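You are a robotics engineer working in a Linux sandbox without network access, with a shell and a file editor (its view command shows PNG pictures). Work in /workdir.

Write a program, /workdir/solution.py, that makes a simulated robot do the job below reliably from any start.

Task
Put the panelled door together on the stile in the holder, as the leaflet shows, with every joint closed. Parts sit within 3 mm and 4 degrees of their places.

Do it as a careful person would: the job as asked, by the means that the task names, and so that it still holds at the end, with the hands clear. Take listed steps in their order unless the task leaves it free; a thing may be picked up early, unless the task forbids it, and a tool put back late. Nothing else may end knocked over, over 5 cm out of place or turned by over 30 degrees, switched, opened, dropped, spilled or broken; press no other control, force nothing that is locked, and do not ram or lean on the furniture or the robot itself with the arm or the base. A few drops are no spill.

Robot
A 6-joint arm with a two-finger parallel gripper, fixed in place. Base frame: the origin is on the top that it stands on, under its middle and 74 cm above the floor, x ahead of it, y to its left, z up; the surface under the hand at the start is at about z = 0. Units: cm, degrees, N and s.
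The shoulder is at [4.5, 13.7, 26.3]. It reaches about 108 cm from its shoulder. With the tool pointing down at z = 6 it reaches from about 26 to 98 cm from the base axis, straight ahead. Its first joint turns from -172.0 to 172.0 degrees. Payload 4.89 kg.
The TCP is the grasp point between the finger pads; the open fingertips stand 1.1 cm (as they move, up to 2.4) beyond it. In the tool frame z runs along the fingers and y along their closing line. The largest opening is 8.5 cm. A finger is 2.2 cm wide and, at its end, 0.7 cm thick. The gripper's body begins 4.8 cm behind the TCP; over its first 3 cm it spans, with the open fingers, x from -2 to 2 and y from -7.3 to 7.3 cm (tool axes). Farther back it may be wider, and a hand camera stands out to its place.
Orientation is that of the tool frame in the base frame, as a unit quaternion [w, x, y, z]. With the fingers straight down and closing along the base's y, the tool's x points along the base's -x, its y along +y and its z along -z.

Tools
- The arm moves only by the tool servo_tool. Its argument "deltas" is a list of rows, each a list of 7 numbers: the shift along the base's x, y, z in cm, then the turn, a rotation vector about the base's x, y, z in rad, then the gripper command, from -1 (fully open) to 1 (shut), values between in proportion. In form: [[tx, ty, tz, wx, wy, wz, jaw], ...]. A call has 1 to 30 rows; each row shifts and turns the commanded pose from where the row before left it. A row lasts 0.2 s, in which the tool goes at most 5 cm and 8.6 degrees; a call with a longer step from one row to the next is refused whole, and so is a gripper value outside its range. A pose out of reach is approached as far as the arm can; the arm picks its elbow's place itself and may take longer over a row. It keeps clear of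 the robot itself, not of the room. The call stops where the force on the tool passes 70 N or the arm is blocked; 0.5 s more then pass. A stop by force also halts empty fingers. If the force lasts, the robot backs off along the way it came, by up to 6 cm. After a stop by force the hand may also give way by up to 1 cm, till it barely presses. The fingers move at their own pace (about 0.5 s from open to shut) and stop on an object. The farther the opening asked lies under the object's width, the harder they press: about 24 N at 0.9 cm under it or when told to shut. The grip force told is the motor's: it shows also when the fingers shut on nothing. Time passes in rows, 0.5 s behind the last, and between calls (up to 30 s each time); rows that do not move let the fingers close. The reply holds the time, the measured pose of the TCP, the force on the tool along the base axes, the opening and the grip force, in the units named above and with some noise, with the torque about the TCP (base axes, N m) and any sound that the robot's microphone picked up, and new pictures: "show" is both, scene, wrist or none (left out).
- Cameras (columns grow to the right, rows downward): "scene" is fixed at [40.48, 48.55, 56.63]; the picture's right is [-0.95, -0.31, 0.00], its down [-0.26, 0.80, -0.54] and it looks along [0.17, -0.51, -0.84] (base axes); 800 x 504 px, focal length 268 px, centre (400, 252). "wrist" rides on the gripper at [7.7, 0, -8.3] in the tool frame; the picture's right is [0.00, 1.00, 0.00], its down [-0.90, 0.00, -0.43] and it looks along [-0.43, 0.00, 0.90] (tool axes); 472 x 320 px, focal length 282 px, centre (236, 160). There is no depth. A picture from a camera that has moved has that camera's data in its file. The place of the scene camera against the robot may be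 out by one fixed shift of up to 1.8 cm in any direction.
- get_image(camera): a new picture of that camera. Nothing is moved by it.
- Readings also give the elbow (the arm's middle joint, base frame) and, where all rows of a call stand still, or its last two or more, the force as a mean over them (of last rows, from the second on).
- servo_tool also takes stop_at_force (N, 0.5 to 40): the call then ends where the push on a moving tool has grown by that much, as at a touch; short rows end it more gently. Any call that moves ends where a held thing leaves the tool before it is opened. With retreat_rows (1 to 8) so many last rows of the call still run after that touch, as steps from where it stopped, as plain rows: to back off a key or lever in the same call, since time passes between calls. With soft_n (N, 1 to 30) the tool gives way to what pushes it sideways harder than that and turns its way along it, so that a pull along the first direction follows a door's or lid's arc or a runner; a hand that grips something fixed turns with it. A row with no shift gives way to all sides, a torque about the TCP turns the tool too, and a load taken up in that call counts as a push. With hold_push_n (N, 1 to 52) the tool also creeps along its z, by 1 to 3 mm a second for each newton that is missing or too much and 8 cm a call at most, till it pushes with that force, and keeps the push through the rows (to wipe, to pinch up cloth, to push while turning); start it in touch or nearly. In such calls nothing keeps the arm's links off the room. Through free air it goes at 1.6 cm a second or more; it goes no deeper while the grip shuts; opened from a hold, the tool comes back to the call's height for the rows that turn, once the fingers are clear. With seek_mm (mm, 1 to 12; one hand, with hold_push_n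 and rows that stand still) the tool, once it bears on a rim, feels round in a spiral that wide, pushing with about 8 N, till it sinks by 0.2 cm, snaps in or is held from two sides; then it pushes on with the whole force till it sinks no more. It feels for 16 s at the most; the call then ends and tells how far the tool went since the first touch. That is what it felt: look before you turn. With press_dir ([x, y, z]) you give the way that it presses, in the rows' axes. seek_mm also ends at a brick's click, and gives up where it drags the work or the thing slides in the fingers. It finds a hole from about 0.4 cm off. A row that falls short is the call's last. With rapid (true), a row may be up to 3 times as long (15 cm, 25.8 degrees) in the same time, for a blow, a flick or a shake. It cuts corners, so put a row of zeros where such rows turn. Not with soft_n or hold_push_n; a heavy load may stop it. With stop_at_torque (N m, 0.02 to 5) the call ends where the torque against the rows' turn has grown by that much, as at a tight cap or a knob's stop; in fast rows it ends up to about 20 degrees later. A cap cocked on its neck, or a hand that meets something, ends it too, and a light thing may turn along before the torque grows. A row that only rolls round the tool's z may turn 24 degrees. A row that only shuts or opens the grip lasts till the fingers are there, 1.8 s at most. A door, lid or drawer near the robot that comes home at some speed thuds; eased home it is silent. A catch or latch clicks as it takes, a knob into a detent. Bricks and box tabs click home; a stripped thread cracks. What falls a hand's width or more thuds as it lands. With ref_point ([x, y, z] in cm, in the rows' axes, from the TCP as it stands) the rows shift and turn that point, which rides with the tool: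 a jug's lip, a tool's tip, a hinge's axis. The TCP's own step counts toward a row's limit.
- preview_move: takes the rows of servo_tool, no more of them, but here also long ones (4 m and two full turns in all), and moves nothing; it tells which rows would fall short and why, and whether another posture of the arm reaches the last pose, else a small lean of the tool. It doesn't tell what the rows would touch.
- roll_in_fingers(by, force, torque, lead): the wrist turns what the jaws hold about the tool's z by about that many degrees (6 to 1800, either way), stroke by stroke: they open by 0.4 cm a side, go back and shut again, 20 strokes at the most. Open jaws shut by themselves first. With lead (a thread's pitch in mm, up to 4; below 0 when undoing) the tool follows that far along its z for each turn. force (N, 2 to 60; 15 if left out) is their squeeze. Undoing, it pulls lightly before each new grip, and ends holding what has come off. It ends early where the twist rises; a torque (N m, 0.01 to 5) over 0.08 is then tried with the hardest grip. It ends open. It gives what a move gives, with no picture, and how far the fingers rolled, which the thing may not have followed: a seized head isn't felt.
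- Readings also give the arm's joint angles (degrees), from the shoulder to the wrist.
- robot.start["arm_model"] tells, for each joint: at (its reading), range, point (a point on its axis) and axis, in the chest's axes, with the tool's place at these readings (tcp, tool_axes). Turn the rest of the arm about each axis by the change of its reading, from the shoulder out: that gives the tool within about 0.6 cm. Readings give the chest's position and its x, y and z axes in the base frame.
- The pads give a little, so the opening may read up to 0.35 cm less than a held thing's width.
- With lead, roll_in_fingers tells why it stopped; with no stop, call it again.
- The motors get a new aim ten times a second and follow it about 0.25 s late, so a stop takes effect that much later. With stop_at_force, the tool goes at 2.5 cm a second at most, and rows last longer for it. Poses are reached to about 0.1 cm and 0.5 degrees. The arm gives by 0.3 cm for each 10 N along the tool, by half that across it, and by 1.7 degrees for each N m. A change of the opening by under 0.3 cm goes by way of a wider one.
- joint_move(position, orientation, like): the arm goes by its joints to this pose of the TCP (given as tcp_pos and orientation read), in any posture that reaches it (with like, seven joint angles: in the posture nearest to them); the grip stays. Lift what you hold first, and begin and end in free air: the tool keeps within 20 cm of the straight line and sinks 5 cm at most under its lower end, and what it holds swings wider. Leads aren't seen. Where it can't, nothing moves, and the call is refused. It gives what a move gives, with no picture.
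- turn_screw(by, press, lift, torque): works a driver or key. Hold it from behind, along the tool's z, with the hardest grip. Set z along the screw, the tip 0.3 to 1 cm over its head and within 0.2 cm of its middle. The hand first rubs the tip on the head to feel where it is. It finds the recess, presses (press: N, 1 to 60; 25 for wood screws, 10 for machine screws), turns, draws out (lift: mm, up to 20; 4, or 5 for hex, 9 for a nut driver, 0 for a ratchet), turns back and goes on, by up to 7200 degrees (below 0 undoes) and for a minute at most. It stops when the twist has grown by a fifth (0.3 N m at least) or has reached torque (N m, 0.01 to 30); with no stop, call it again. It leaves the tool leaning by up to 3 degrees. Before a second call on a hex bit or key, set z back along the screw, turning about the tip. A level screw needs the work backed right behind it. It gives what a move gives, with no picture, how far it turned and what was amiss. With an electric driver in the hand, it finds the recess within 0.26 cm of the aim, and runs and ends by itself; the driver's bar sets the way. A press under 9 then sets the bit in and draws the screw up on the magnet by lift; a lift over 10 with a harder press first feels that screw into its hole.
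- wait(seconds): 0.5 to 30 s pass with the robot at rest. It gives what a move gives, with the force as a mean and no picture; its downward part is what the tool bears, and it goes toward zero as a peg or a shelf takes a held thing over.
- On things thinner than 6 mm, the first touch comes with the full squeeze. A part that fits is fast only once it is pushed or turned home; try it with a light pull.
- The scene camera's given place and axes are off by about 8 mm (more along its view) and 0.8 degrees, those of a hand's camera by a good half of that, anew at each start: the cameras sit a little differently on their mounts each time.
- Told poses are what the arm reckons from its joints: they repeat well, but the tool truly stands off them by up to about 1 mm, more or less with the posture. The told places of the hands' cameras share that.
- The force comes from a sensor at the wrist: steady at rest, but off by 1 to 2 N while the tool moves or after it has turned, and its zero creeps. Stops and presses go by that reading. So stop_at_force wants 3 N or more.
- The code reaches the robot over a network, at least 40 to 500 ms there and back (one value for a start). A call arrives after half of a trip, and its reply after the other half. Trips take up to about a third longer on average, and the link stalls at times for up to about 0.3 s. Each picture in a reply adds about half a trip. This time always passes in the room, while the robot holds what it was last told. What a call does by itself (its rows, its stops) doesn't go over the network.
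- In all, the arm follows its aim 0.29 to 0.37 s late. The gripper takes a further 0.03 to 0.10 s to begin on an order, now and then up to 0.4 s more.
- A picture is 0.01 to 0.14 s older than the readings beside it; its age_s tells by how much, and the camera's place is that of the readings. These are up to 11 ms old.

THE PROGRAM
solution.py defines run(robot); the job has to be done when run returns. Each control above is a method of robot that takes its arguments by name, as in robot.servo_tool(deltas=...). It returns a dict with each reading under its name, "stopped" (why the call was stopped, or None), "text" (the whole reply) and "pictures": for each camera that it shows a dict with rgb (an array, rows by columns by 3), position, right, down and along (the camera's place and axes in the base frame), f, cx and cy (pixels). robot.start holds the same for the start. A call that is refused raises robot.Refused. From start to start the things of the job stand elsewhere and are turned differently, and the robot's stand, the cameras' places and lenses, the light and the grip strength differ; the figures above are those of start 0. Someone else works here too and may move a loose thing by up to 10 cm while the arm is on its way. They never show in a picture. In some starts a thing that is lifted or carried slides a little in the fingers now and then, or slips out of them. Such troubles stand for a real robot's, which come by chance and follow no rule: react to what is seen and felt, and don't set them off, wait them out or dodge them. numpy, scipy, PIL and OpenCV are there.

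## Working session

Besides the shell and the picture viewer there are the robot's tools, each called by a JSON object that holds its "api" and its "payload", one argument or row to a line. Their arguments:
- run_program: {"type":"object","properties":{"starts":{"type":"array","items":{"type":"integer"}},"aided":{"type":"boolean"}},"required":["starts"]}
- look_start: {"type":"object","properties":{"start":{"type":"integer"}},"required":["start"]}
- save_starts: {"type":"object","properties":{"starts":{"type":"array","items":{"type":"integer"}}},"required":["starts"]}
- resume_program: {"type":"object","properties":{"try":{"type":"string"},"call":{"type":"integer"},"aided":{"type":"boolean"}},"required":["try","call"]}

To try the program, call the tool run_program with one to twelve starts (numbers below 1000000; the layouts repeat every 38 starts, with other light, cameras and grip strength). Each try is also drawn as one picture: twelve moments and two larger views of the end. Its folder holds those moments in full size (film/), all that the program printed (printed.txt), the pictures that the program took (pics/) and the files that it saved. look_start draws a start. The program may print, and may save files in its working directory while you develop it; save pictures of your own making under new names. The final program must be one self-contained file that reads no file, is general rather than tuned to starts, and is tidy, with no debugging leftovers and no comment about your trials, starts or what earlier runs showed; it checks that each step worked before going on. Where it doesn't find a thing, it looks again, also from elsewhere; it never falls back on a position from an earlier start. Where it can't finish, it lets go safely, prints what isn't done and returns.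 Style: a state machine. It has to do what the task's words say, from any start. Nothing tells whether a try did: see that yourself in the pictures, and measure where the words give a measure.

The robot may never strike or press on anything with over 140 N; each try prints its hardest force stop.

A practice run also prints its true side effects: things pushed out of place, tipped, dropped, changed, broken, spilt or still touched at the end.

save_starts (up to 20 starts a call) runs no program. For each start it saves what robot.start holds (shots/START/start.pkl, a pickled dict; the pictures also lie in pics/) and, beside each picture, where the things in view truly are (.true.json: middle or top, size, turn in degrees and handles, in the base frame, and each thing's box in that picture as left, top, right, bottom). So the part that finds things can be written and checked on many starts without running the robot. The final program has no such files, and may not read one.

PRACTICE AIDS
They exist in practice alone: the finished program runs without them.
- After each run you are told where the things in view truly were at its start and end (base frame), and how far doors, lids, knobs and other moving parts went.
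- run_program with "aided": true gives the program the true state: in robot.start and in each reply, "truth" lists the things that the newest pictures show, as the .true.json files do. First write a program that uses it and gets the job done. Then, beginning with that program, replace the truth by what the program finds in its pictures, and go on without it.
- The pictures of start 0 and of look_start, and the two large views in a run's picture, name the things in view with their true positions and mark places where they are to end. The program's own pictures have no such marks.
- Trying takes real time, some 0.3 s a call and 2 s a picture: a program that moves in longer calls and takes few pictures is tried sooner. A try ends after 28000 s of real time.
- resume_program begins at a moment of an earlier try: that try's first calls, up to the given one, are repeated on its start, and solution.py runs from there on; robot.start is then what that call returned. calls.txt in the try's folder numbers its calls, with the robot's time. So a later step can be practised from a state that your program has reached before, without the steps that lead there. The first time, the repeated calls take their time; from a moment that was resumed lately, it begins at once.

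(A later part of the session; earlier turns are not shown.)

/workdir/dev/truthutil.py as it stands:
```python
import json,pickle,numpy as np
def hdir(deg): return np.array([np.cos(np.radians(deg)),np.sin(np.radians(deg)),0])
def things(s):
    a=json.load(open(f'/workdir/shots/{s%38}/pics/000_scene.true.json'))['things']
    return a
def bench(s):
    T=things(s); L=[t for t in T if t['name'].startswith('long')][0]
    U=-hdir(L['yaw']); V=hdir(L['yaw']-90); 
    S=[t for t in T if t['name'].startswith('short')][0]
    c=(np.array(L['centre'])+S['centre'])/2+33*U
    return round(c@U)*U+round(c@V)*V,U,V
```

View /workdir/view/m1.png

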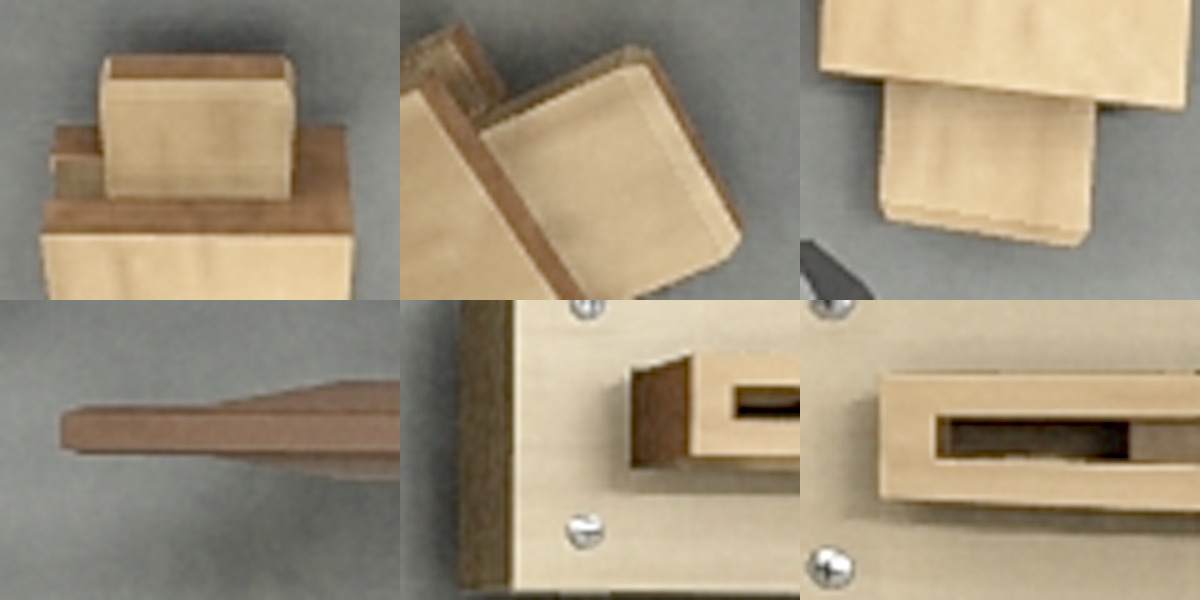

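```bash
cd /workdir; mkdir -p src; cat > src/a_head.py <<'E'
"""Puts a panelled door together on the stile in the holder.

The order is the leaflet's: stile, twin-grooved rail, end rails, panels, closing stile.
Lengths are in cm, angles in degrees and forces in N; a pose is a 4 x 4 matrix in the base frame.
"""
import itertools
from dataclasses import dataclass, field

import cv2
import numpy as np
from scipy.ndimage import gaussian_filter1d
from scipy.optimize import least_squares
from scipy.spatial.transform import Rotation


class Trouble(Exception):
    """A step did not work; the state machine decides what follows."""


# ---------------------------------------------------------------------------------------------
# Geometry
# ---------------------------------------------------------------------------------------------

EX, EY, UP = np.eye(3)


def unit(v):
    return np.asarray(v, float) / np.linalg.norm(v, axis=-1, keepdims=True)


def level(v):
    """The horizontal direction of a vector."""
    return unit([v[0], v[1], 0.0])


def heading(degrees):
    return np.array([np.cos(np.radians(degrees)), np.sin(np.radians(degrees)), 0.0])


def rotation(axis, degrees):
    """The rotation matrix (or matrices, for many angles) about an axis."""
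    return Rotation.from_rotvec(np.multiply.outer(np.radians(degrees), unit(axis))).as_matrix()


def pose(axes=np.eye(3), place=(0, 0, 0)):
    result = np.eye(4)
    result[:3, :3], result[:3, 3] = axes, place
    return result


def axes_from(z, x):
    """Axes with the given z, and x as near to the given one as it can be."""
    z = unit(z)
    x = unit(x - z * np.dot(x, z))
    return np.column_stack([x, np.cross(z, x), z])


def apply(frame, points):
    return np.asarray(points, float) @ frame[:3, :3].T + frame[:3, 3]


def inverse(frame):
    return pose(frame[:3, :3].T, -frame[:3, :3].T @ frame[:3, 3])


def shifted(frame, by):
    return pose(frame[:3, :3], frame[:3, 3] + by)


def turned(frame, axis, degrees, about):
    turn = rotation(axis, degrees)
    return pose(turn @ frame[:3, :3], about + turn @ (frame[:3, 3] - about))


def stepped(frame, step):
    """A pose after a shift and a turn about its own origin, both given in the base axes."""
    return pose(Rotation.from_rotvec(step[3:6]).as_matrix() @ frame[:3, :3], frame[:3, 3] + step[:3])


def step_between(start, end):
    turn = Rotation.from_matrix(end[:3, :3] @ start[:3, :3].T).as_rotvec()
    return np.r_[end[:3, 3] - start[:3, 3], turn]


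@dataclass
class Box:
    pose: np.ndarray
    half: np.ndarray

    def placed(self, frame):
        return Box(frame @ self.pose, self.half)

    def distance(self, points):
        """Signed distance of points from the box."""
        outside = np.abs(apply(inverse(self.pose), points)) - self.half
        return np.linalg.norm(np.maximum(outside, 0), axis=-1) + np.minimum(outside.max(-1), 0)

    def hides(self, points, eye):
        """Which of the lines of sight from the eye to the points pass through the box."""
        to_box = inverse(self.pose)
        start = apply(to_box, eye)
        ray = apply(to_box, points) - start
        ray = np.where(np.abs(ray) < 1e-9, 1e-9, ray)
        a, b = (-self.half - start) / ray, (self.half - start) / ray
        enter, leave = np.minimum(a, b).max(-1), np.maximum(a, b).min(-1)
        return (enter < leave) & (leave > 0) & (enter < 0.995)

    def spheres(self):
        """Rows of (x, y, z, radius) that fill the box."""
        radius = self.half.min()
        spans = [np.linspace(-h, h, 1 + int(np.ceil(h - 1e-6))) for h in self.half - radius]
        centres = apply(self.pose, list(itertools.product(*spans)))
        return np.c_[centres, np.full(len(centres), radius)]


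def box(centre, half):
    return Box(pose(place=centre), np.array(half, float))


E
cat > src/c_kin.py <<'E'
# ---------------------------------------------------------------------------------------------
# The arm's build, and paths that keep it clear
# ---------------------------------------------------------------------------------------------

FULL_GAP = 8.5
HAND_DOWN = np.diag([-1.0, 1.0, -1.0])
CAMERA_IN_TOOL = pose(axes_from([-0.43, 0, 0.903], EY), [7.7, 0, -8.25])
STAND = [box([0.5, -4, 5], [15, 18.5, 5]), box([6, 0, 21], [7, 7, 13]), box([-9.3, -17, 60], [3.5, 3.5, 60])]


def fingertip(gap):
    """How far the fingertips stand beyond the TCP; they swing forward as they close."""
    return np.sqrt(5.75 ** 2 - (gap / 2 - 0.55) ** 2) - 3.3


def hand_spheres(gap):
    """Rows of (x, y, z, radius) in the tool frame that cover the hand and its camera."""
    tip, inner = fingertip(gap), gap / 2
    rows = [(0, 0, -10.5, 4.8), (0, 0, -15, 4.8), (0, 0, -20, 4.8), (0, 0, -25, 6),
            (8.3, 0, -9.5, 3.4), (5, 0, -11.5, 2.2), (-4.5, 0, -12, 2.3)]
    for side in (-1, 1):
        rows += [(x, side * (inner + 0.37), tip - back, 0.4) for x in (-0.7, 0.7) for back in (0.4, 1.2)]
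        rows += [(x, side * (inner + 0.7), tip - back, 0.7) for x in (-0.4, 0.4) for back in (2.4, 3.4)]
        rows += [(0, side * (inner + 1.7), tip - 5.3, 1.8), (0, side * (inner / 2 + 3.6), tip - 8, 2.0),
                 (0, side * 1.8, -7, 2.7)]
    return np.array(rows, float)


class Kinematics:
    """Closed-form kinematics of the six-joint arm in its elbow-up, wrist-down posture."""

    def __init__(self, start):
        model = start["arm_model"]
        base, shoulder, _, elbow, wrist, _, flange = np.array(model["point"], float)
        across, link, along = (unit(model["axis"][i]) for i in (1, 5, 6))
        self.origin = base + start["chest position"]
        self.upper = np.linalg.norm(np.cross(elbow - shoulder, across))
        self.fore = np.linalg.norm(np.cross(wrist - elbow, across))
        self.link = np.dot(wrist - flange, link)
        centre = np.array(model["point"][5]) - self.link * link
        self.offset = np.dot(centre - base, across)
        self.hand = np.dot(np.array(model["tcp"]) - centre, along)
        self.low, self.high = np.delete(np.array(model["range"], float), 2, axis=0).T + [[3], [-3]]
        self.low[[2, 4]] = 14

    def chain(self, joints):
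        """For rows of joint angles: tool poses, shoulder axes, elbows, forearm ends and wrist centres."""
        q = np.atleast_2d(joints).T
        swing = rotation(UP, q[0])
        pitch = swing @ rotation(EY, q[1] + q[2] - q[3])
        elbow = self.origin + swing @ rotation(EY, q[1]) @ UP * self.upper
        wrist = elbow + swing @ rotation(EY, q[1] + q[2]) @ UP * self.fore
        centre = wrist + swing @ EY * self.offset + pitch @ EX * self.link
        tools = np.tile(np.eye(4), (q.shape[1], 1, 1))
        tools[:, :3, :3] = pitch @ rotation(EX, 90 - q[4]) @ HAND_DOWN @ rotation(UP, q[5])
        tools[:, :3, 3] = centre + tools[:, :3, 2] * self.hand
        return tools, swing @ EY, elbow, wrist, centre

    def solve(self, tools):
        """Rows of joint angles for tool poses; a pose out of reach gives NaN."""
        tools = np.asarray(tools).reshape(-1, 4, 4)
        axes = tools[:, :3, :3]
        centre = tools[:, :3, 3] - axes[:, :, 2] * self.hand - self.origin
        radius = np.maximum(np.hypot(centre[:, 0], centre[:, 1]), self.offset)
        first = np.arctan2(centre[:, 1], centre[:, 0]) - np.arcsin(self.offset / radius)
        swing = rotation(UP, np.degrees(first))
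        along = np.einsum("nji,nj->ni", swing, axes[:, :, 2])
        fifth = np.arccos(np.clip(along[:, 1], -1, 1))
        pitch = np.arctan2(-along[:, 0], -along[:, 2])
        out = np.sqrt(radius ** 2 - self.offset ** 2) - self.link * np.cos(pitch)
        up = centre[:, 2] + self.link * np.sin(pitch)
        cosine = (out ** 2 + up ** 2 - self.upper ** 2 - self.fore ** 2) / (2 * self.upper * self.fore)
        third = np.arccos(np.clip(cosine, -1, 1))
        second = np.arctan2(out, up) - np.arctan2(self.fore * np.sin(third), self.upper + self.fore * np.cos(third))
        unrolled = swing @ rotation(EY, np.degrees(pitch)) @ rotation(EX, 90 - np.degrees(fifth)) @ HAND_DOWN
        roll = unrolled.transpose(0, 2, 1) @ axes
        sixth = np.arctan2(roll[:, 1, 0], roll[:, 0, 0])
        joints = np.degrees(np.c_[first, second, third, second + third - pitch, fifth, sixth])
        joints = (joints - self.low) % 360 + self.low
        joints[(joints > self.high).any(1)] = np.nan
        return joints


class Planner:
    """Clearances and joint paths for one opening of the hand, one load and one set of obstacles."""

    def __init__(self, kinematics, obstacles, gap, load=()):
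        self.kinematics = kinematics
        self.obstacles = obstacles
        self.spheres = np.vstack([hand_spheres(gap)] + [part.spheres() for part in load])

    def clearance(self, joints):
        """The least distance from anything, for rows of joint angles; very low where they are NaN."""
        joints = np.atleast_2d(joints)
        result = np.full(len(joints), -99.0)
        valid = ~np.isnan(joints[:, 0])
        if not valid.any():
            return result
        tools, across, elbow, wrist, centre = self.kinematics.chain(joints[valid])
        origin, offset = self.kinematics.origin, across * self.kinematics.offset
        hand = np.einsum("nij,kj->nki", tools[:, :3, :3], self.spheres[:, :3]) + tools[:, None, :3, 3]
        knuckles = np.stack([wrist, wrist + offset / 2, wrist + offset, (wrist + offset + centre) / 2], 1)
        forearm = np.stack([elbow + (wrist - elbow) * t for t in np.linspace(0, 0.88, 8)], 1)
        upper = np.stack([origin + offset + (elbow - origin) * t for t in np.linspace(0, 1, 9)], 1)
        ends = np.concatenate([hand, knuckles], 1)
        end_radii = np.r_[self.spheres[:, 3], 6.5, 5, 6.5, 5]
        points = np.concatenate([ends, forearm, upper[:, 3:]], 1)
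        radii = np.r_[end_radii, 8, np.full(7, 5.0), np.full(6, 7.5)]
        gaps = [(thing.distance(points) - radii).min(1) for thing in self.obstacles]
        gaps += [(thing.distance(ends) - end_radii).min(1) for thing in STAND]
        gaps.append((STAND[2].distance(np.concatenate([forearm, upper], 1)) - 7).min(1))
        for link, radius, count in ((upper, 6.5, ends.shape[1]), (forearm, 4.2, hand.shape[1])):
            apart = np.linalg.norm(ends[:, :count, None] - link[:, None], axis=-1).min(2)
            gaps.append((apart - end_radii[:count] - radius).min(1))
        gaps.append(np.einsum("ni,ni->n", centre - origin, np.cross(across, UP)) - 5)
        result[valid] = np.min(gaps, axis=0)
        return result

    def rate(self, tools):
        """Joint angles and clearances for tool poses."""
        joints = self.kinematics.solve(tools)
        return joints, self.clearance(joints)

    def rate_stroke(self, tools, by):
        """Like rate, for straight moves from each pose: the joints at their ends, the least clearance."""
        tools = np.asarray(tools).reshape(-1, 4, 4)
        joints, least = self.rate(tools)
        for share in (0.2, 0.5, 1.0):
            moved = tools.copy()
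            moved[:, :3, 3] += share * np.asarray(by)
            following = self.kinematics.solve(moved)
            following[(least < -1) | (np.abs(following - joints).max(1) > 45)] = np.nan
            joints, least = following, np.minimum(least, self.clearance(following))
        return joints, least

    def path(self, start, goal, margin=2.5):
        """Joint waypoints from start to goal, or None. Near its ends the path may be as tight as they are."""
        tight = np.minimum(self.clearance([start, goal]) - 0.3, margin)

        def free(a, b):
            joints = np.linspace(a, b, 3 + int(np.abs(b - a).max() / 2))
            needed = np.min([room + 0.04 * np.abs(joints - end).max(1) for room, end in zip(tight, (start, goal))], 0)
            return (self.clearance(joints) >= np.minimum(needed, margin)).all()

        def raised(end):
            tool = self.kinematics.chain(end)[0][0]
            lifts = self.kinematics.solve([shifted(tool, UP * height) for height in (6, 14, 24)])
            return [end] + [lift for lift in lifts if np.abs(lift - end).max() < 90 and free(end, lift)]

        if free(start, goal):
            return [start, goal]
        pairs = list(itertools.product(raised(start), raised(goal)))
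        random = np.random.default_rng(0)
        vias = start + (goal - start) * random.random((400, 6)) + random.normal(0, 20, (400, 6))
        vias = np.clip(vias, self.kinematics.low, self.kinematics.high)
        vias = vias[self.clearance(vias) > margin + 2]
        routes = [[start, a, b, goal] for a, b in pairs]
        routes += [[start, a, via, b, goal] for via, (a, b) in zip(vias, itertools.cycle(pairs))]
        routes.sort(key=lambda route: travel(route[:-1], route[1:]).sum())
        for route in routes:
            if all(free(a, b) for a, b in zip(route[1:-2], route[2:-1])):
                return route
        return None


def travel(a, b):
    """A measure of the way between joint angles, in which the large joints count most."""
    return np.linalg.norm((np.asarray(b) - a) * [1, 1, 0.8, 0.5, 0.5, 0.25], axis=-1)


E
cat > src/b_parts.py <<'E'
# ---------------------------------------------------------------------------------------------
# The parts. In a part's own frame x runs along the stiles, y through the door and z up the rails.
# ---------------------------------------------------------------------------------------------

EDGE = np.dtype([("point", float, 3), ("outward", float, 3), ("facing", float, 3), ("side", int)])


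def outline(centre, u, v, hole=False, sides=(0, 1, 2, 3)):
    """Sample points on the sides (+u, -u, +v, -v) of a rectangle that faces along u x v.

    "outward" leads from the light side of an edge to its dark side: off a face, or into a hole.
    """
    result = []
    for side in sides:
        across, along = [(u, v), (-u, v), (v, u), (-v, u)][side]
        length = np.linalg.norm(along)
        reach = max(1 - 0.4 / length, 0.3)
        samples = np.zeros(int(np.clip(5 * length, 4, 36)), EDGE)
        samples["point"] = centre + across + np.outer(np.linspace(-reach, reach, len(samples)), along)
        samples["outward"] = unit(-across if hole else across)
        samples["facing"] = unit(np.cross(u, v))
        result.append(samples)
    return result


class Shape:
    """A rigid thing: the boxes that it fills and the edges by which it is recognised."""

    def __init__(self, name, boxes, sides, tone="light"):
        self.name, self.boxes, self.tone = name, boxes, tone
        self.edges = np.concatenate(sides)
        self.edges["side"] = np.repeat(np.arange(len(sides)), [len(side) for side in sides])

    def at(self, frame):
        return [part.placed(frame) for part in self.boxes]


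def rail_shape():
    sides = []
    for face in (1, -1):
        sides += outline(face * EY, 6 * UP, 2 * face * EX)
        for end in (1, -1):
            sides += outline(0.33 * face * EY + 7.2 * end * UP, 0.8 * end * UP, 1.2 * face * end * EX, sides=(0, 2, 3))
    return Shape("rail", [box([0, 0, 0], [2, 1, 6]), box([0, 0, 0], [1.2, 0.33, 8])], sides)


def stile_shape():
    sides = outline(EY, 2 * UP, 17.5 * EX) + outline(-EY, 17.5 * EX, 2 * UP)
    sides += outline(2 * UP, 17.5 * EX, EY) + outline(-2 * UP, EY, 17.5 * EX)
    sides += outline(2 * UP, 16.72 * EX, 0.36 * EY, hole=True)
    return Shape("stile", [box([0, 0, 0], [17.5, 1, 2])], sides)


RAIL, STILE = rail_shape(), stile_shape()
HOLDER_TOP, SEAT = 3.0, 3.2
HOLDER_RIM = outline(HOLDER_TOP * UP, 20 * EX, 3.6 * EY)
HOLDER = Shape("holder", [box([0, 0, 1.5], [20, 3.6, 1.5])], HOLDER_RIM)
EMPTY_HOLDER = Shape("empty holder", HOLDER.boxes,
                     HOLDER_RIM + outline(HOLDER_TOP * UP, 17.55 * EX, 1.06 * EY, hole=True))
FILLED_HOLDER = Shape("holder with its stile", HOLDER.boxes + STILE.at(pose(place=SEAT * UP)),
                      HOLDER_RIM + outline((SEAT + 2) * UP, 16.72 * EX, 0.36 * EY, hole=True))


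E
cat > src/e_vision.py <<'E'
# ---------------------------------------------------------------------------------------------
# Pictures
# ---------------------------------------------------------------------------------------------

class View:
    """A picture, with the place from which it was taken."""

    def __init__(self, picture, mount=np.eye(4), screens=()):
        self.rgb = np.asarray(picture["rgb"], np.float32)
        self.told = pose(axes_from(picture["along"], np.asarray(picture["right"])), picture["position"])
        self.camera = self.told @ mount
        self.focal = picture["f"]
        self.centre = np.array([picture["cx"], picture["cy"]]) - 0.5
        self.screens = list(screens)

    @property
    def eye(self):
        return self.camera[:3, 3]

    def project(self, points, camera=None):
        local = apply(inverse(self.camera if camera is None else camera), points)
        return self.centre + self.focal * local[..., :2] / np.maximum(local[..., 2:], 1e-3)

    def on_plane(self, pixels, height):
        """Where the rays through pixels meet a level plane."""
        flat = (np.asarray(pixels, float) - self.centre) / self.focal
        rays = flat @ self.camera[:3, :2].T + self.camera[:3, 2]
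        return self.eye + rays * (height - self.eye[2]) / np.minimum(rays[..., 2:], -1e-3)

    def frames(self, points, border=3):
        pixels = self.project(points)
        return ((pixels > border) & (pixels < np.array(self.rgb.shape[1::-1]) - 1 - border)).all(-1)

    def shows(self, points, screens=(), border=3):
        visible = self.frames(points, border)
        for screen in [*self.screens, *screens]:
            visible &= ~screen.hides(points, self.eye)
        return visible

    def at(self, pixels):
        """Colours at a 2-D array of pixel positions."""
        return cv2.remap(self.rgb, pixels.astype(np.float32), None, cv2.INTER_LINEAR, borderMode=cv2.BORDER_REPLICATE)

    def colours(self, points):
        return self.at(self.project(points)[None])[0]


def tone_of(colours, tone):
    """A value that is higher on a part than around it: pale wood is light, walnut is reddish."""
    red, green = colours[..., 0], colours[..., 1]
    return np.log(red + 12) if tone == "light" else 2.5 * np.log((red + 6) / (green + 6))


def is_wood(colours):
    red, green, blue = np.moveaxis(colours + 2, -1, 0)
    return (red > 1.25 * blue) & (red > green) & (green > 1.08 * blue)


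def find_rectangles(view, half, height, around, radius, count=6, cell=0.3):
    """Poses of light, wood-coloured level rectangles of a given size, the most distinct first."""
    span = np.arange(-radius - half[0], radius + half[0], cell)
    grid = np.stack(np.broadcast_arrays(around[0] + span, around[1] + span[:, None], height), -1)
    colours, shown = view.at(view.project(grid)), view.frames(grid)
    light = cv2.GaussianBlur(tone_of(colours, "light"), (0, 0), 1.1)
    slope = np.dstack(np.gradient(light)[::-1]) * shown[..., None]
    slope /= np.maximum(np.linalg.norm(slope, axis=-1, keepdims=True), 0.06)
    layers = np.dstack([slope, is_wood(colours) & shown]).astype(np.float32)
    size, middle = (len(span), len(span)), (len(span) - 1) / 2
    long, short = (int(round(h / cell)) for h in half)
    best, best_angle = np.zeros(size, np.float32), np.zeros(size)
    for angle in np.arange(0, 180, 1.5 if half[0] > 10 else 4):
        warp = cv2.getRotationMatrix2D((middle, middle), angle, 1)
        sx, sy, wood = cv2.split(cv2.warpAffine(layers, warp, size))
        cos, sin, _ = heading(angle).astype(np.float32)
        ends = cv2.blur(cos * sx + sin * sy, (1, 2 * short - 1))
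        flanks = cv2.blur(cos * sy - sin * sx, (2 * long - 1, 1))
        sides = np.array([np.roll(ends, long, 1), -np.roll(ends, -long, 1),
                          np.roll(flanks, short, 0), -np.roll(flanks, -short, 0)])
        score = (0.7 * sides.mean(0) + 0.3 * sides.min(0)) * cv2.blur(wood, (2 * long - 1, 2 * short - 1))
        score = cv2.warpAffine(score, warp, size, flags=cv2.INTER_LINEAR | cv2.WARP_INVERSE_MAP)
        best_angle[score > best] = angle
        best = np.maximum(best, score)
    best[np.linalg.norm(grid[..., :2] - around[:2], axis=-1) > radius] = 0
    found = []
    while len(found) < count and best.max() > 0.25:
        row, column = np.unravel_index(best.argmax(), size)
        found.append((float(best[row, column]), pose(rotation(UP, best_angle[row, column]), grid[row, column])))
        cv2.circle(best, (int(column), int(row)), int(2.5 / cell), 0, -1)
    return found


@dataclass
class Match:
    """Edge points of a shape and where one picture shows them."""
    view: View
    edges: np.ndarray
    normals: np.ndarray
    pixels: np.ndarray
    found: np.ndarray

    def errors(self, frame, camera=None):
        seen = self.view.project(apply(frame, self.edges["point"]), camera)
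        return ((seen - self.pixels) * self.normals).sum(1)


def match_edges(view, shape, frame, reach, screens=(), facing=UP):
    """Looks up to reach pixels across each visible edge point for the step that belongs to it."""
    edges = shape.edges
    points, faces = apply(frame, edges["point"]), edges["facing"] @ frame[:3, :3].T
    keep = ((unit(view.eye - points) * faces).sum(1) > 0.1) & view.shows(points, [*screens, *shape.at(frame)])
    if facing is not None:
        keep &= faces @ facing > 0.7
    edges, points, faces = edges[keep], points[keep], faces[keep]
    if not len(edges):
        return Match(view, edges, np.zeros((0, 2)), np.zeros((0, 2)), np.zeros(0, bool))
    outward = edges["outward"] @ frame[:3, :3].T
    pixels = view.project(points)
    tangents = unit(view.project(points + 0.02 * np.cross(faces, outward)) - pixels)
    normals = tangents[:, ::-1] * [1, -1]
    normals *= np.sign(((view.project(points + 0.02 * outward) - pixels) * normals).sum(1))[:, None]
    offsets = np.arange(-reach - 3, reach + 3.1, 0.5)
    across = pixels[:, None] + normals[:, None] * offsets[:, None]
    tone = tone_of(np.mean([view.at(across + tangents[:, None] * t) for t in (-1.2, 0, 1.2)], 0), shape.tone)
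    contrast = -2 * gaussian_filter1d(tone, 1.5, axis=1, order=1)
    drop = -gaussian_filter1d(np.exp(LINEAR * tone), 1.5, axis=1, order=1) if shape.tone == "light" else contrast
    peak = (drop >= np.roll(drop, 1, 1)) & (drop > np.roll(drop, -1, 1)) & (np.abs(offsets) <= reach)
    merit = np.where(peak & (contrast > 0.035), np.minimum(contrast, 0.12) * (1 - 0.5 * np.abs(offsets) / reach), 0)
    best, rows = np.clip(merit.argmax(1), 1, len(offsets) - 2), np.arange(len(edges))
    before, top, after = drop[rows, best - 1], drop[rows, best], drop[rows, best + 1]
    offset = offsets[best] + 0.25 * (before - after) / np.minimum(before - 2 * top + after, -1e-9)
    return Match(view, edges, normals, pixels + normals * offset[:, None], merit.max(1) > 0)


LINEAR = 2.0
ON_TABLE = np.eye(6)[[0, 1, 5]]


def fit(views, shape, frame, freedom=ON_TABLE, reaches=(6, 3, 2), screens=(), facing=UP):
    """Moves a pose along the given freedoms till the shape's edges lie on those in the pictures.

    Returns the pose, the share of the visible edges that the pictures bear out, and how many sides were in view.
    """
    stiffness = 0.3 * np.linalg.norm(freedom * [1, 1, 1, 8, 8, 8], axis=1)
    for reach in reaches:
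        matches = [match_edges(view, shape, frame, reach, screens, facing) for view in views]

        def errors(amounts):
            moved = stepped(frame, amounts @ freedom)
            return np.concatenate([m.errors(moved)[m.found] for m in matches] + [amounts * stiffness])

        amounts = least_squares(errors, np.zeros(len(freedom)), loss="cauchy", f_scale=reach / 5, max_nfev=15).x
        frame = stepped(frame, amounts @ freedom)
    sides = np.concatenate([m.edges["side"] for m in matches])
    borne_out = np.concatenate([m.found & (np.abs(m.errors(frame)) < 1.1) for m in matches])
    shares = [borne_out[sides == side].mean() for side in np.unique(sides) if (sides == side).sum() >= 3]
    return frame, float(np.mean(shares)) if shares else 0.0, len(shares)


E
cat > dev/build.sh <<'E'
#!/bin/bash
cd /workdir; cat src/[a-y]_*.py $1 > solution.py
E
chmod +x dev/build.sh; dev/build.sh; cat > dev/t_scene.py <<'E'
import sys,time; sys.path[:0]=['dev','.']
from solution import *
from truthutil import *
for s in range(38):
    d=pickle.load(open(f'shots/{s}/start.pkl','rb')); h,U,V=bench(s)
    K=Kinematics(d); q=np.delete(d['arm_model']['at'],2); T=K.chain(q)[0][0]
    v=View(d['pictures']['scene']); c=v.on_plane(v.centre,0); t=time.time()
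    F=find_rectangles(v,(20,3.6),3,c,45,cell=.5)
    print(s,(T[:3,3]-d['tcp_pos']).round(2),np.abs(K.solve(T)-q).max().round(3),'aim',round((c-h)@U),round((c-h)@V),[(round(a,2),round(float(np.linalg.norm(f[:2,3]-h[:2])),1)) for a,f in F[:4]],round(time.time()-t,1))
E
python3 dev/t_scene.py
```

```text
0 [-0.   -0.01  0.02] 0.0 aim 5 -1 [(0.75, 2.4), (0.43, 5.9), (0.39, 6.9), (0.36, 3.1)] 0.2
1 [-0.01 -0.02  0.01] 0.0 aim 28 -24 [(0.96, 0.5), (0.43, 3.1), (0.34, 17.5), (0.33, 4.1)] 0.2
2 [ 0. -0.  0.] 0.0 aim -5 5 [(0.95, 0.7), (0.42, 7.2), (0.37, 4.9), (0.34, 9.6)] 0.2
3 [-0.02  0.   -0.01] 0.0 aim -14 9 [(0.82, 1.5), (0.41, 2.9), (0.36, 10.1), (0.32, 12.6)] 0.2
4 [ 0.03 -0.02  0.02] 0.0 aim 12 -15 [(0.82, 1.1), (0.51, 3.0), (0.38, 6.0), (0.37, 5.4)] 0.2
5 [ 0.01  0.01 -0.03] 0.0 aim -13 16 [(0.89, 1.7), (0.48, 7.5), (0.4, 8.2), (0.39, 6.2)] 0.2
6 [-0.    0.01 -0.  ] 0.0 aim 20 43 [(0.35, 16.8), (0.28, 11.4)] 0.2
7 [-0.02  0.01  0.02] 0.0 aim 3 14 [(0.96, 1.7), (0.52, 5.2), (0.46, 5.3), (0.4, 12.1)] 0.3
8 [-0.    0.03 -0.02] 0.0 aim 33 67 [] 0.3
9 [-0.    0.01  0.02] 0.0 aim -34 22 [(0.87, 1.1), (0.58, 5.3), (0.38, 19.8), (0.36, 11.0)] 0.2
10 [-0.02  0.01 -0.01] 0.0 aim 4 -48 [(0.33, 84.2), (0.3, 56.2), (0.28, 70.9), (0.28, 58.9)] 0.2
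11 [ 0.01 -0.    0.02] 0.0 aim 1 12 [(0.98, 0.6), (0.55, 4.9), (0.49, 5.0), (0.48, 8.1)] 0.2
12 [-0.02 -0.02 -0.01] 0.0 aim 3 -11 [(0.93, 1.8), (0.47, 7.7), (0.43, 5.0), (0.39, 10.2)] 0.2
13 [-0.01  0.   -0.  ] 0.0 aim 11 -6 [(0.98, 0.5), (0.56, 6.6), (0.46, 3.4), (0.39, 18.9)] 0.2
14 [-0.   -0.   -0.01] 0.0 aim -15 27 [(0.95, 0.9), (0.52, 3.8), (0.45, 7.5), (0.39, 10.0)] 0.2
15 [0.03 0.   0.  ] 0.0 aim 0 -19 [(0.99, 2.5), (0.49, 6.3), (0.45, 4.9), (0.39, 17.9)] 0.2
16 [ 0.01 -0.01  0.01] 0.0 aim -19 25 [(0.86, 0.9), (0.42, 6.8), (0.35, 3.8), (0.33, 4.8)] 0.2
17 [-0.    0.03 -0.01] 0.0 aim -1 20 [(0.99, 1.3), (0.48, 5.7), (0.37, 5.8), (0.33, 19.8)] 0.2
18 [ 0.01 -0.01 -0.02] 0.0 aim 53 -26 [] 0.2
19 [-0.02 -0.01  0.02] 0.0 aim -3 29 [(0.74, 1.6), (0.35, 6.3), (0.33, 3.3), (0.33, 7.3)] 0.2
20 [-0.02  0.    0.02] 0.0 aim 4 -16 [(0.92, 1.6), (0.49, 5.2), (0.48, 5.4), (0.38, 1.5)] 0.2
21 [0.02 0.01 0.  ] 0.0 aim 9 -2 [(0.97, 0.5), (0.38, 16.0), (0.37, 9.5), (0.37, 3.0)] 0.2
22 [0.   0.   0.03] 0.0 aim -21 1 [(0.83, 2.1), (0.4, 6.4), (0.36, 5.3), (0.34, 9.3)] 0.2
23 [-0.02 -0.03 -0.02] 0.0 aim 2 -6 [(0.92, 0.8), (0.45, 5.7), (0.36, 3.4), (0.31, 17.7)] 0.2
24 [-0.03  0.03 -0.03] 0.0 aim 17 -4 [(0.97, 1.1), (0.45, 8.9), (0.38, 5.1), (0.34, 11.9)] 0.2
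25 [0.   0.01 0.01] 0.0 aim 8 23 [(0.65, 3.0), (0.5, 9.5), (0.41, 18.7), (0.36, 13.4)] 0.2
26 [-0.02 -0.    0.02] 0.0 aim 11 3 [(0.88, 1.6), (0.5, 18.8), (0.44, 8.6), (0.36, 13.5)] 0.2
27 [0.   0.02 0.02] 0.0 aim 9 -31 [(0.96, 0.4), (0.4, 4.2), (0.37, 8.3), (0.32, 5.8)] 0.2
28 [-0.   -0.01  0.01] 0.0 aim 0 17 [(0.51, 0.9), (0.29, 4.3)] 0.2
29 [-0.02  0.02  0.02] 0.0 aim 0 13 [(0.8, 1.3), (0.38, 3.2), (0.32, 18.0), (0.31, 8.0)] 0.2
30 [-0.   -0.03 -0.01] 0.0 aim -8 5 [(0.69, 7.2), (0.45, 0.9), (0.34, 4.9), (0.31, 13.7)] 0.2
31 [-0.01  0.02  0.03] 0.0 aim 3 -22 [(0.91, 0.7), (0.43, 5.6), (0.41, 8.4), (0.39, 44.1)] 0.2
32 [ 0.03 -0.01  0.04] 0.0 aim -12 29 [(0.98, 1.4), (0.43, 7.7), (0.4, 3.3), (0.39, 4.0)] 0.2
33 [ 0.01  0.03 -0.01] 0.0 aim -1 15 [(0.58, 1.6), (0.36, 2.6), (0.33, 6.4), (0.32, 7.8)] 0.2
34 [-0.    0.01 -0.01] 0.0 aim 2 16 [(0.93, 0.5), (0.46, 4.0), (0.42, 9.0), (0.41, 4.6)] 0.2
35 [ 0.01 -0.01 -0.01] 0.0 aim 9 -18 [(0.62, 1.7), (0.35, 44.7), (0.3, 8.3), (0.29, 3.1)] 0.2
36 [-0.01  0.01  0.01] 0.0 aim 6 -7 [(0.86, 0.5), (0.38, 8.2), (0.38, 3.1), (0.32, 16.7)] 0.2
37 [-0.02  0.01 -0.  ] 0.0 aim -10 33 [(0.56, 0.9), (0.41, 5.9), (0.39, 7.1), (0.34, 16.1)] 0.2
```

```bash
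cd /workdir; cat > src/d_arm.py <<'E'
# ---------------------------------------------------------------------------------------------
# Moving the arm
# ---------------------------------------------------------------------------------------------

def eased(count):
    """Shares of a move for so many rows, starting and ending gently."""
    speeds = np.minimum(np.minimum(np.arange(count), np.arange(count)[::-1]) + 1, 3)
    return np.cumsum(speeds) / speeds.sum()


class Arm:
    """Sends rows to the robot and keeps track of the commanded pose and the last reading."""

    def __init__(self, robot):
        self.robot = robot
        self.kinematics = Kinematics(robot.start)
        self.reading = robot.start
        self.aim = self.tool
        self.jaw = -1.0

    @property
    def tool(self):
        return pose(Rotation.from_quat(np.roll(self.reading["orientation"], -1)).as_matrix(), self.reading["tcp_pos"])

    @property
    def joints(self):
        return np.delete(np.array(self.reading["joint angles"], float), 2)

    @property
    def gap(self):
        return self.reading["finger_gap"]

    @property
    def wrench(self):
        """Force (N) and torque about the TCP (N cm) on the tool."""
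        return np.r_[self.reading["wrist_force"], 100 * np.array(self.reading["moment"])]

    def send(self, poses, **options):
        """Goes through the poses, one a row. Returns why the arm stopped short, or None."""
        for first in range(0, len(poses), 30):
            chunk = list(poses[first:first + 30])
            rows = [[*step_between(a, b).tolist(), self.jaw] for a, b in zip([self.aim] + chunk, chunk)]
            try:
                self.reading = self.robot.servo_tool(deltas=rows, **options)
            except self.robot.Refused as refusal:
                raise Trouble(f"a move was refused: {refusal}") from refusal
            if self.reading["stopped"]:
                self.aim = self.tool
                return self.reading["stopped"]
            self.aim = chunk[-1]
        return None

    def line(self, goal, pace=2.0, rest=0, **options):
        """Goes straight to a pose at so many cm a row. Returns why the arm stopped short, or None."""
        step = step_between(self.aim, goal)
        count = 1 + int(max(np.linalg.norm(step[:3]) / pace, np.linalg.norm(step[3:]) / min(0.1, pace / 12)))
        poses = [stepped(self.aim, step * (row + 1) / count) for row in range(count)]
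        return self.send(poses + [goal] * rest, **options)

    def follow(self, route, goal, pace=4.5):
        """Goes through joint waypoints to a pose. Returns why the arm stopped short, or None."""
        poses = []
        for a, b in zip(route, route[1:]):
            if np.abs(b - a).max() < 0.01:
                continue
            for count in itertools.count(1 + int(np.abs(b - a).max() / (2.2 * pace))):
                tools = self.kinematics.chain(a + np.outer(np.r_[0, eased(count)], b - a))[0]
                steps = np.array([step_between(*pair) for pair in zip(tools, tools[1:])])
                if max(np.linalg.norm(steps[:, :3], axis=1).max(), 34 * np.linalg.norm(steps[:, 3:], axis=1).max()) < pace:
                    poses.extend(tools[1:])
                    break
        return self.send(poses[:-1] + [goal, goal])

    def open_to(self, gap):
        self.jaw = float(np.clip(1 - 2 * gap / FULL_GAP, -1, 1))
        self.send([self.aim] * 4)

    def feel(self):
        """The wrench on the tool at rest."""
        self.send([self.aim] * 3)
        return self.wrench


E
cat > src/g_eyes.py <<'E'
class Bench:
    def __init__(self):
        self.holder = None
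        self.things = []

    def obstacles(self):
        return [box([0, 0, -10], [300, 300, 10])] + self.things


class Hand:
    def __init__(self, robot, bench):
        self.robot, self.bench, self.arm = robot, bench, Arm(robot)
        self.mount = np.eye(4)

    def planner(self):
        return Planner(self.arm.kinematics, self.bench.obstacles(), self.arm.gap)

    def picture(self):
        return View(self.robot.get_image(camera="wrist")["pictures"]["wrist"], self.mount)

    def go(self, goal):
        planner = self.planner()
        joints = planner.kinematics.solve(goal)[0]
        route = None if np.isnan(joints[0]) else planner.path(self.arm.joints, joints)
        if route is None:
            raise Trouble("there is no free way for the arm")
        stopped = self.arm.follow(route, goal)
        if stopped:
            raise Trouble(stopped)

    def look(self, points, eyes):
        """A wrist picture of all the points, from the first of the camera places that the arm can take."""
        points = np.asarray(points, float)
        aims = np.array(list(itertools.product(range(0, 360, 15), (0, -10, 10, -18, 18), (0, -14, 14))))
        turns = Rotation.from_euler("ZXY", aims, degrees=True).as_matrix()
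        planner = self.planner()
        for eye in eyes:
            cameras = np.tile(pose(place=eye), (len(aims), 1, 1))
            cameras[:, :3, :3] = axes_from(points.mean(0) - eye, heading(7)) @ turns
            local = np.einsum("nji,kj->nki", cameras[:, :3, :3], points - eye)
            x, y = np.abs(local[..., 0] / local[..., 2]), local[..., 1] / local[..., 2]
            framed = ((x < 0.8) & (np.abs(y) < 0.53) & ((y < 0.17) | (x < 0.29))).all(1)
            if not framed.any():
                continue
            tools = cameras[framed] @ inverse(CAMERA_IN_TOOL)
            joints, room = planner.rate(tools)
            cost = travel(self.arm.joints, joints) + np.abs(aims[framed, 1:]).sum(1) - 6 * np.minimum(room, 4)
            for index in sorted(np.flatnonzero(room > 1.5), key=cost.__getitem__)[:3]:
                if planner.path(self.arm.joints, joints[index]) is not None:
                    self.go(tools[index])
                    return self.picture()
        return None
E
cat > dev/rec.py <<'E'

import pickle as _pk, time as _time
class _Rec:
    def __init__(s, robot):
        s._r = robot; s.start = robot.start; s.Refused = robot.Refused; s.log = []; s.n = 0; s.tag=''; s.trace=[]
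    def __getattr__(s, name):
        f = getattr(s._r, name)
        def call(**k):
            r = f(**k); s.n += 1
            for cam, pic in (r.get('pictures') or {}).items():
                s.log.append(dict(n=s.n, tag=s.tag, cam=cam, pic=pic, truth=r.get('truth'), last=s.__dict__.get('last')))
            if 'tcp_pos' in r:
                s.last = {a: b for a, b in r.items() if a not in ('pictures', 'truth')}
                extra=[l for l in r['text'].split('\n') if not l.startswith(('clock','tcp_pos','orientation','wrist_force','moment','finger_gap','gripper_force','joint','elbow','chest'))]
                s.trace.append(f"{s.n} t={r.get('clock')} {name} rows={len(k.get('deltas',[]))} { {a:b for a,b in k.items() if a!='deltas'} } p={r['tcp_pos']} F={r.get('wrist_force')} M={r.get('moment')} g={r['finger_gap']}/{r['gripper_force']} {extra}")
            else: s.trace.append(f"{s.n} {name} {k}")
            return r
        return call
    def save(s):
        _pk.dump(dict(start=s.start, log=s.log), open('log.pkl', 'wb')); open('trace.txt','w').write('\n'.join(s.trace)+'\n')
E
cat > dev/x_collect.py <<'E'
def run(robot):
    robot=_Rec(robot); T=robot.start['truth']
    get=lambda n:[t for t in T if t['name'].endswith(n)]
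    L=get('long walnut panel')[0]; S=get('short walnut panel')[0]
    U=-heading(L['yaw']); V=heading(L['yaw']-90); rack=(np.array(L['centre'])+S['centre'])/2*[1,1,0]; h=rack+33*U
    H=pose(np.column_stack([U,V,UP]),h); P=lambda *a:apply(H,a)
    b=Bench(); hand=Hand(robot,b); arm=hand.arm
    b.things=[box([0,-48,0],[200,10,200]).placed(H),box([25,-25,0],[30,14,27]).placed(H),box([-33,0,0],[8.5,6,15.5]).placed(H),box([15,0,0],[38,18,4]).placed(H)]
    def look(tag,pts,eyes):
        robot.tag=tag; t=_time.time(); v=hand.look(pts,eyes)
        e=step_between(arm.aim,arm.tool); print(tag,v is not None,e[:3].round(2),np.degrees(e[3:]).round(2),round(_time.time()-t,1))
    try:
        arm.line(shifted(arm.aim,UP*(40-arm.aim[2,3])))
        rim=P([20,4,3],[20,-4,3],[-20,4,3],[-20,-4,3])
        look('survey',P([-42,-8,0],[-42,18,0],[18,18,0],[18,-8,0]),P([-10,0,50],[-6,-3,54],[0,-3,58]))
        look('survey',P([55,-8,0],[55,18,0],[-3,18,0],[-3,-8,0]),P([26,2,50],[22,0,54],[20,-4,58]))
        look('calib',rim,P([0,0,34],[0,-4,36]))
        look('calib',P([20,4,3],[20,-4,3],[5,14,3],[5,-14,3]),P([14,0,26],[12,-3,28]))
        look('calib',rim,P([0,18,28],[-5,14,30],[-8,8,34]))
        look('calib',P([-20,4,3],[-20,-4,3],[0,4,3],[0,-4,3]),P([4,-4,24],[2,-3,26]))
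        look('rack',P([-42,-6,15],[-42,6,15],[-24,6,15],[-24,-6,15]),P([-33,0,42],[-30,0,44],[-26,0,46]))
        for t in get('rail')+get('stile'):
            c=np.array(t['centre']); x=heading(t['yaw']); y=heading(t['yaw']-90)
            if 'rail' in t['name']:
                for s in (1,-1):
                    look('side %s %d'%(t['centre'],s),[c+y*8,c-y*8],[c+d*(s*x*np.sin(a)+UP*np.cos(a)) for a in np.radians([42,35,28]) for d in (20,17,25)])
            elif t['tilt']:
                look('flat',[c+x*8,c-x*8],[c+d*(y*np.cos(a)+UP*np.sin(a))+x*k for a in np.radians([22,28,34]) for k in (0,6,-6,12,-12) for d in (24,20,30)])
            elif c[2]<3:
                look('stand',[c+x*18+2*UP,c-x*18+2*UP],[c+UP*d for d in (30,36,44)])
    finally:
        robot.save()
E
dev/build.sh "dev/rec.py dev/x_collect.py"
```

```text
(no output)
```

{"api": "run_program", "payload": {
  "starts": [11,36],
  "aided": true
}}

```text
start 11: the program ran to its end; ended at 81 s after 32 calls; force stops 0; side effects: none; picture: runs/007_start11/film.png
truly, at the start (base frame, cm): door stile middle [10.6, 47.1, 1.0], turned -76.0 degrees; end rail middle [20.2, 73.3, 1.0], turned -81.0 degrees; end rail middle [25.9, 90.7, 1.0], turned -86.0 degrees; twin-grooved rail middle [20.4, 82.1, 1.0], turned -78.0 degrees; long walnut panel middle [29.5, 14.0, 8.6], turned -90.0 degrees; short walnut panel middle [20.5, 14.0, 8.6], turned -90.0 degrees; door stile middle [39.4, 50.0, 2.0], turned 87.0 degrees
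truly, at the end (base frame, cm): door stile middle [10.6, 47.1, 1.0], turned -76.0 degrees; end rail middle [20.2, 73.3, 1.0], turned -81.0 degrees; end rail middle [25.9, 90.7, 1.0], turned -86.0 degrees; twin-grooved rail middle [20.4, 82.1, 1.0], turned -78.0 degrees; long walnut panel middle [29.5, 14.0, 8.6], turned -90.0 degrees; short walnut panel middle [20.5, 14.0, 8.6], turned -90.0 degrees; door stile middle [39.4, 50.0, 2.0], turned 87.0 degrees; leaflet middle [52.4, 77.0, 13.3], turned -90.0 degrees
survey True [ 0.03 -0.01 -0.01] [-0.03  0.05 -0.05] 3.9
survey True [ 0.01 -0.04  0.02] [-0.27  0.01  0.19] 4.8
calib True [-0.   -0.02  0.07] [ 0.24 -0.13 -0.2 ] 3.9
calib True [ 0.   -0.04  0.03] [-0.15 -0.16 -0.12] 6.2
calib True [ 0.04 -0.02  0.06] [ 0.06 -0.06  0.12] 4.7
calib True [ 0.04 -0.02  0.03] [-0.06  0.14  0.06] 4.5
rack True [-0.03 -0.05  0.05] [0.23 0.13 0.05] 6.2
side [20.2, 73.3, 1.0] 1 True [-0.04 -0.08  0.02] [ 0.09  0.21 -0.04] 6.6
side [20.2, 73.3, 1.0] -1 True [-0.02 -0.01  0.  ] [-0.1  0.1  0.1] 6.9
side [25.9, 90.7, 1.0] 1 True [-0.05 -0.03  0.06] [-0.07 -0.04 -0.06] 8.3
side [25.9, 90.7, 1.0] -1 False [-0.05 -0.03  0.06] [-0.07 -0.04 -0.06] 0.0
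side [20.4, 82.1, 1.0] 1 True [ 0.01 -0.07  0.09] [ 0.26 -0.   -0.01] 2.7
side [20.4, 82.1, 1.0] -1 True [-0.07 -0.05  0.02] [ 0.    0.03 -0.02] 7.1
flat True [-0.01 -0.05  0.04] [ 0.2  -0.23 -0.09] 5.7
stand True [-0.06 -0.02  0.01] [0.06 0.11 0.19] 5.5

start 36: the program ran to its end; ended at 120 s after 32 calls; force stops 0; side effects: none; picture: runs/007_start36/film.png
truly, at the start (base frame, cm): door stile middle [37.1, -8.1, 1.0], turned -35.0 degrees; end rail middle [21.0, 25.9, 1.0], turned -36.0 degrees; end rail middle [8.5, 38.6, 1.0], turned -23.0 degrees; twin-grooved rail middle [12.6, 28.7, 1.0], turned -52.0 degrees; long walnut panel middle [64.0, -15.2, 8.6], turned -45.0 degrees; short walnut panel middle [57.6, -21.6, 8.6], turned -45.0 degrees; door stile middle [37.5, 4.9, 3.2], turned -45.0 degrees; leaflet middle [38.4, 40.2, 13.3], turned -43.0 degrees
truly, at the end (base frame, cm): door stile middle [37.1, -8.1, 1.0], turned -35.0 degrees; end rail middle [21.0, 25.9, 1.0], turned -36.0 degrees; end rail middle [8.5, 38.6, 1.0], turned -23.0 degrees; twin-grooved rail middle [12.6, 28.7, 1.0], turned -52.0 degrees; long walnut panel middle [64.0, -15.2, 8.6], turned -45.0 degrees; short walnut panel middle [57.6, -21.6, 8.6], turned -45.0 degrees; door stile middle [37.5, 4.9, 3.2], turned -45.0 degrees
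survey True [0.01 0.03 0.02] [ 0.02 -0.01 -0.23] 4.7
survey True [0.06 0.   0.  ] [-0.05  0.04  0.1 ] 7.2
calib True [0.01 0.01 0.06] [ 0.1   0.23 -0.14] 3.5
calib True [0.   0.02 0.04] [ 0.12 -0.07 -0.04] 3.8
calib True [-0.    0.02  0.08] [-0.15  0.16 -0.22] 5.9
calib True [0.07 0.03 0.03] [-0.11  0.17 -0.07] 5.1
rack True [ 0.05 -0.04  0.02] [0.06 0.23 0.02] 6.1
side [21.0, 25.9, 1.0] 1 True [-0.01 -0.08  0.02] [ 0.01  0.03 -0.07] 13.1
side [21.0, 25.9, 1.0] -1 True [-0.06 -0.07  0.05] [ 0.04  0.18 -0.11] 8.7
side [8.5, 38.6, 1.0] 1 False [-0.06 -0.07  0.05] [ 0.04  0.18 -0.11] 0.1
side [8.5, 38.6, 1.0] -1 True [-0.04 -0.07 -0.02] [-0.1  -0.15 -0.03] 7.9
side [12.6, 28.7, 1.0] 1 True [-0.07 -0.1   0.  ] [-0.16 -0.05 -0.13] 9.6
side [12.6, 28.7, 1.0] -1 True [ 0.   -0.12  0.02] [0.14 0.2  0.21] 8.5
flat True [ 0.01 -0.1   0.06] [ 0.   -0.08  0.13] 43.8
```

```bash
cd /workdir; sed -i 's/^        e=step_between(arm.aim,arm.tool); print.*/        if v is None: print("none",tag)/' dev/x_collect.py; dev/build.sh "dev/rec.py dev/x_collect.py"
```

```text
(no output)
```

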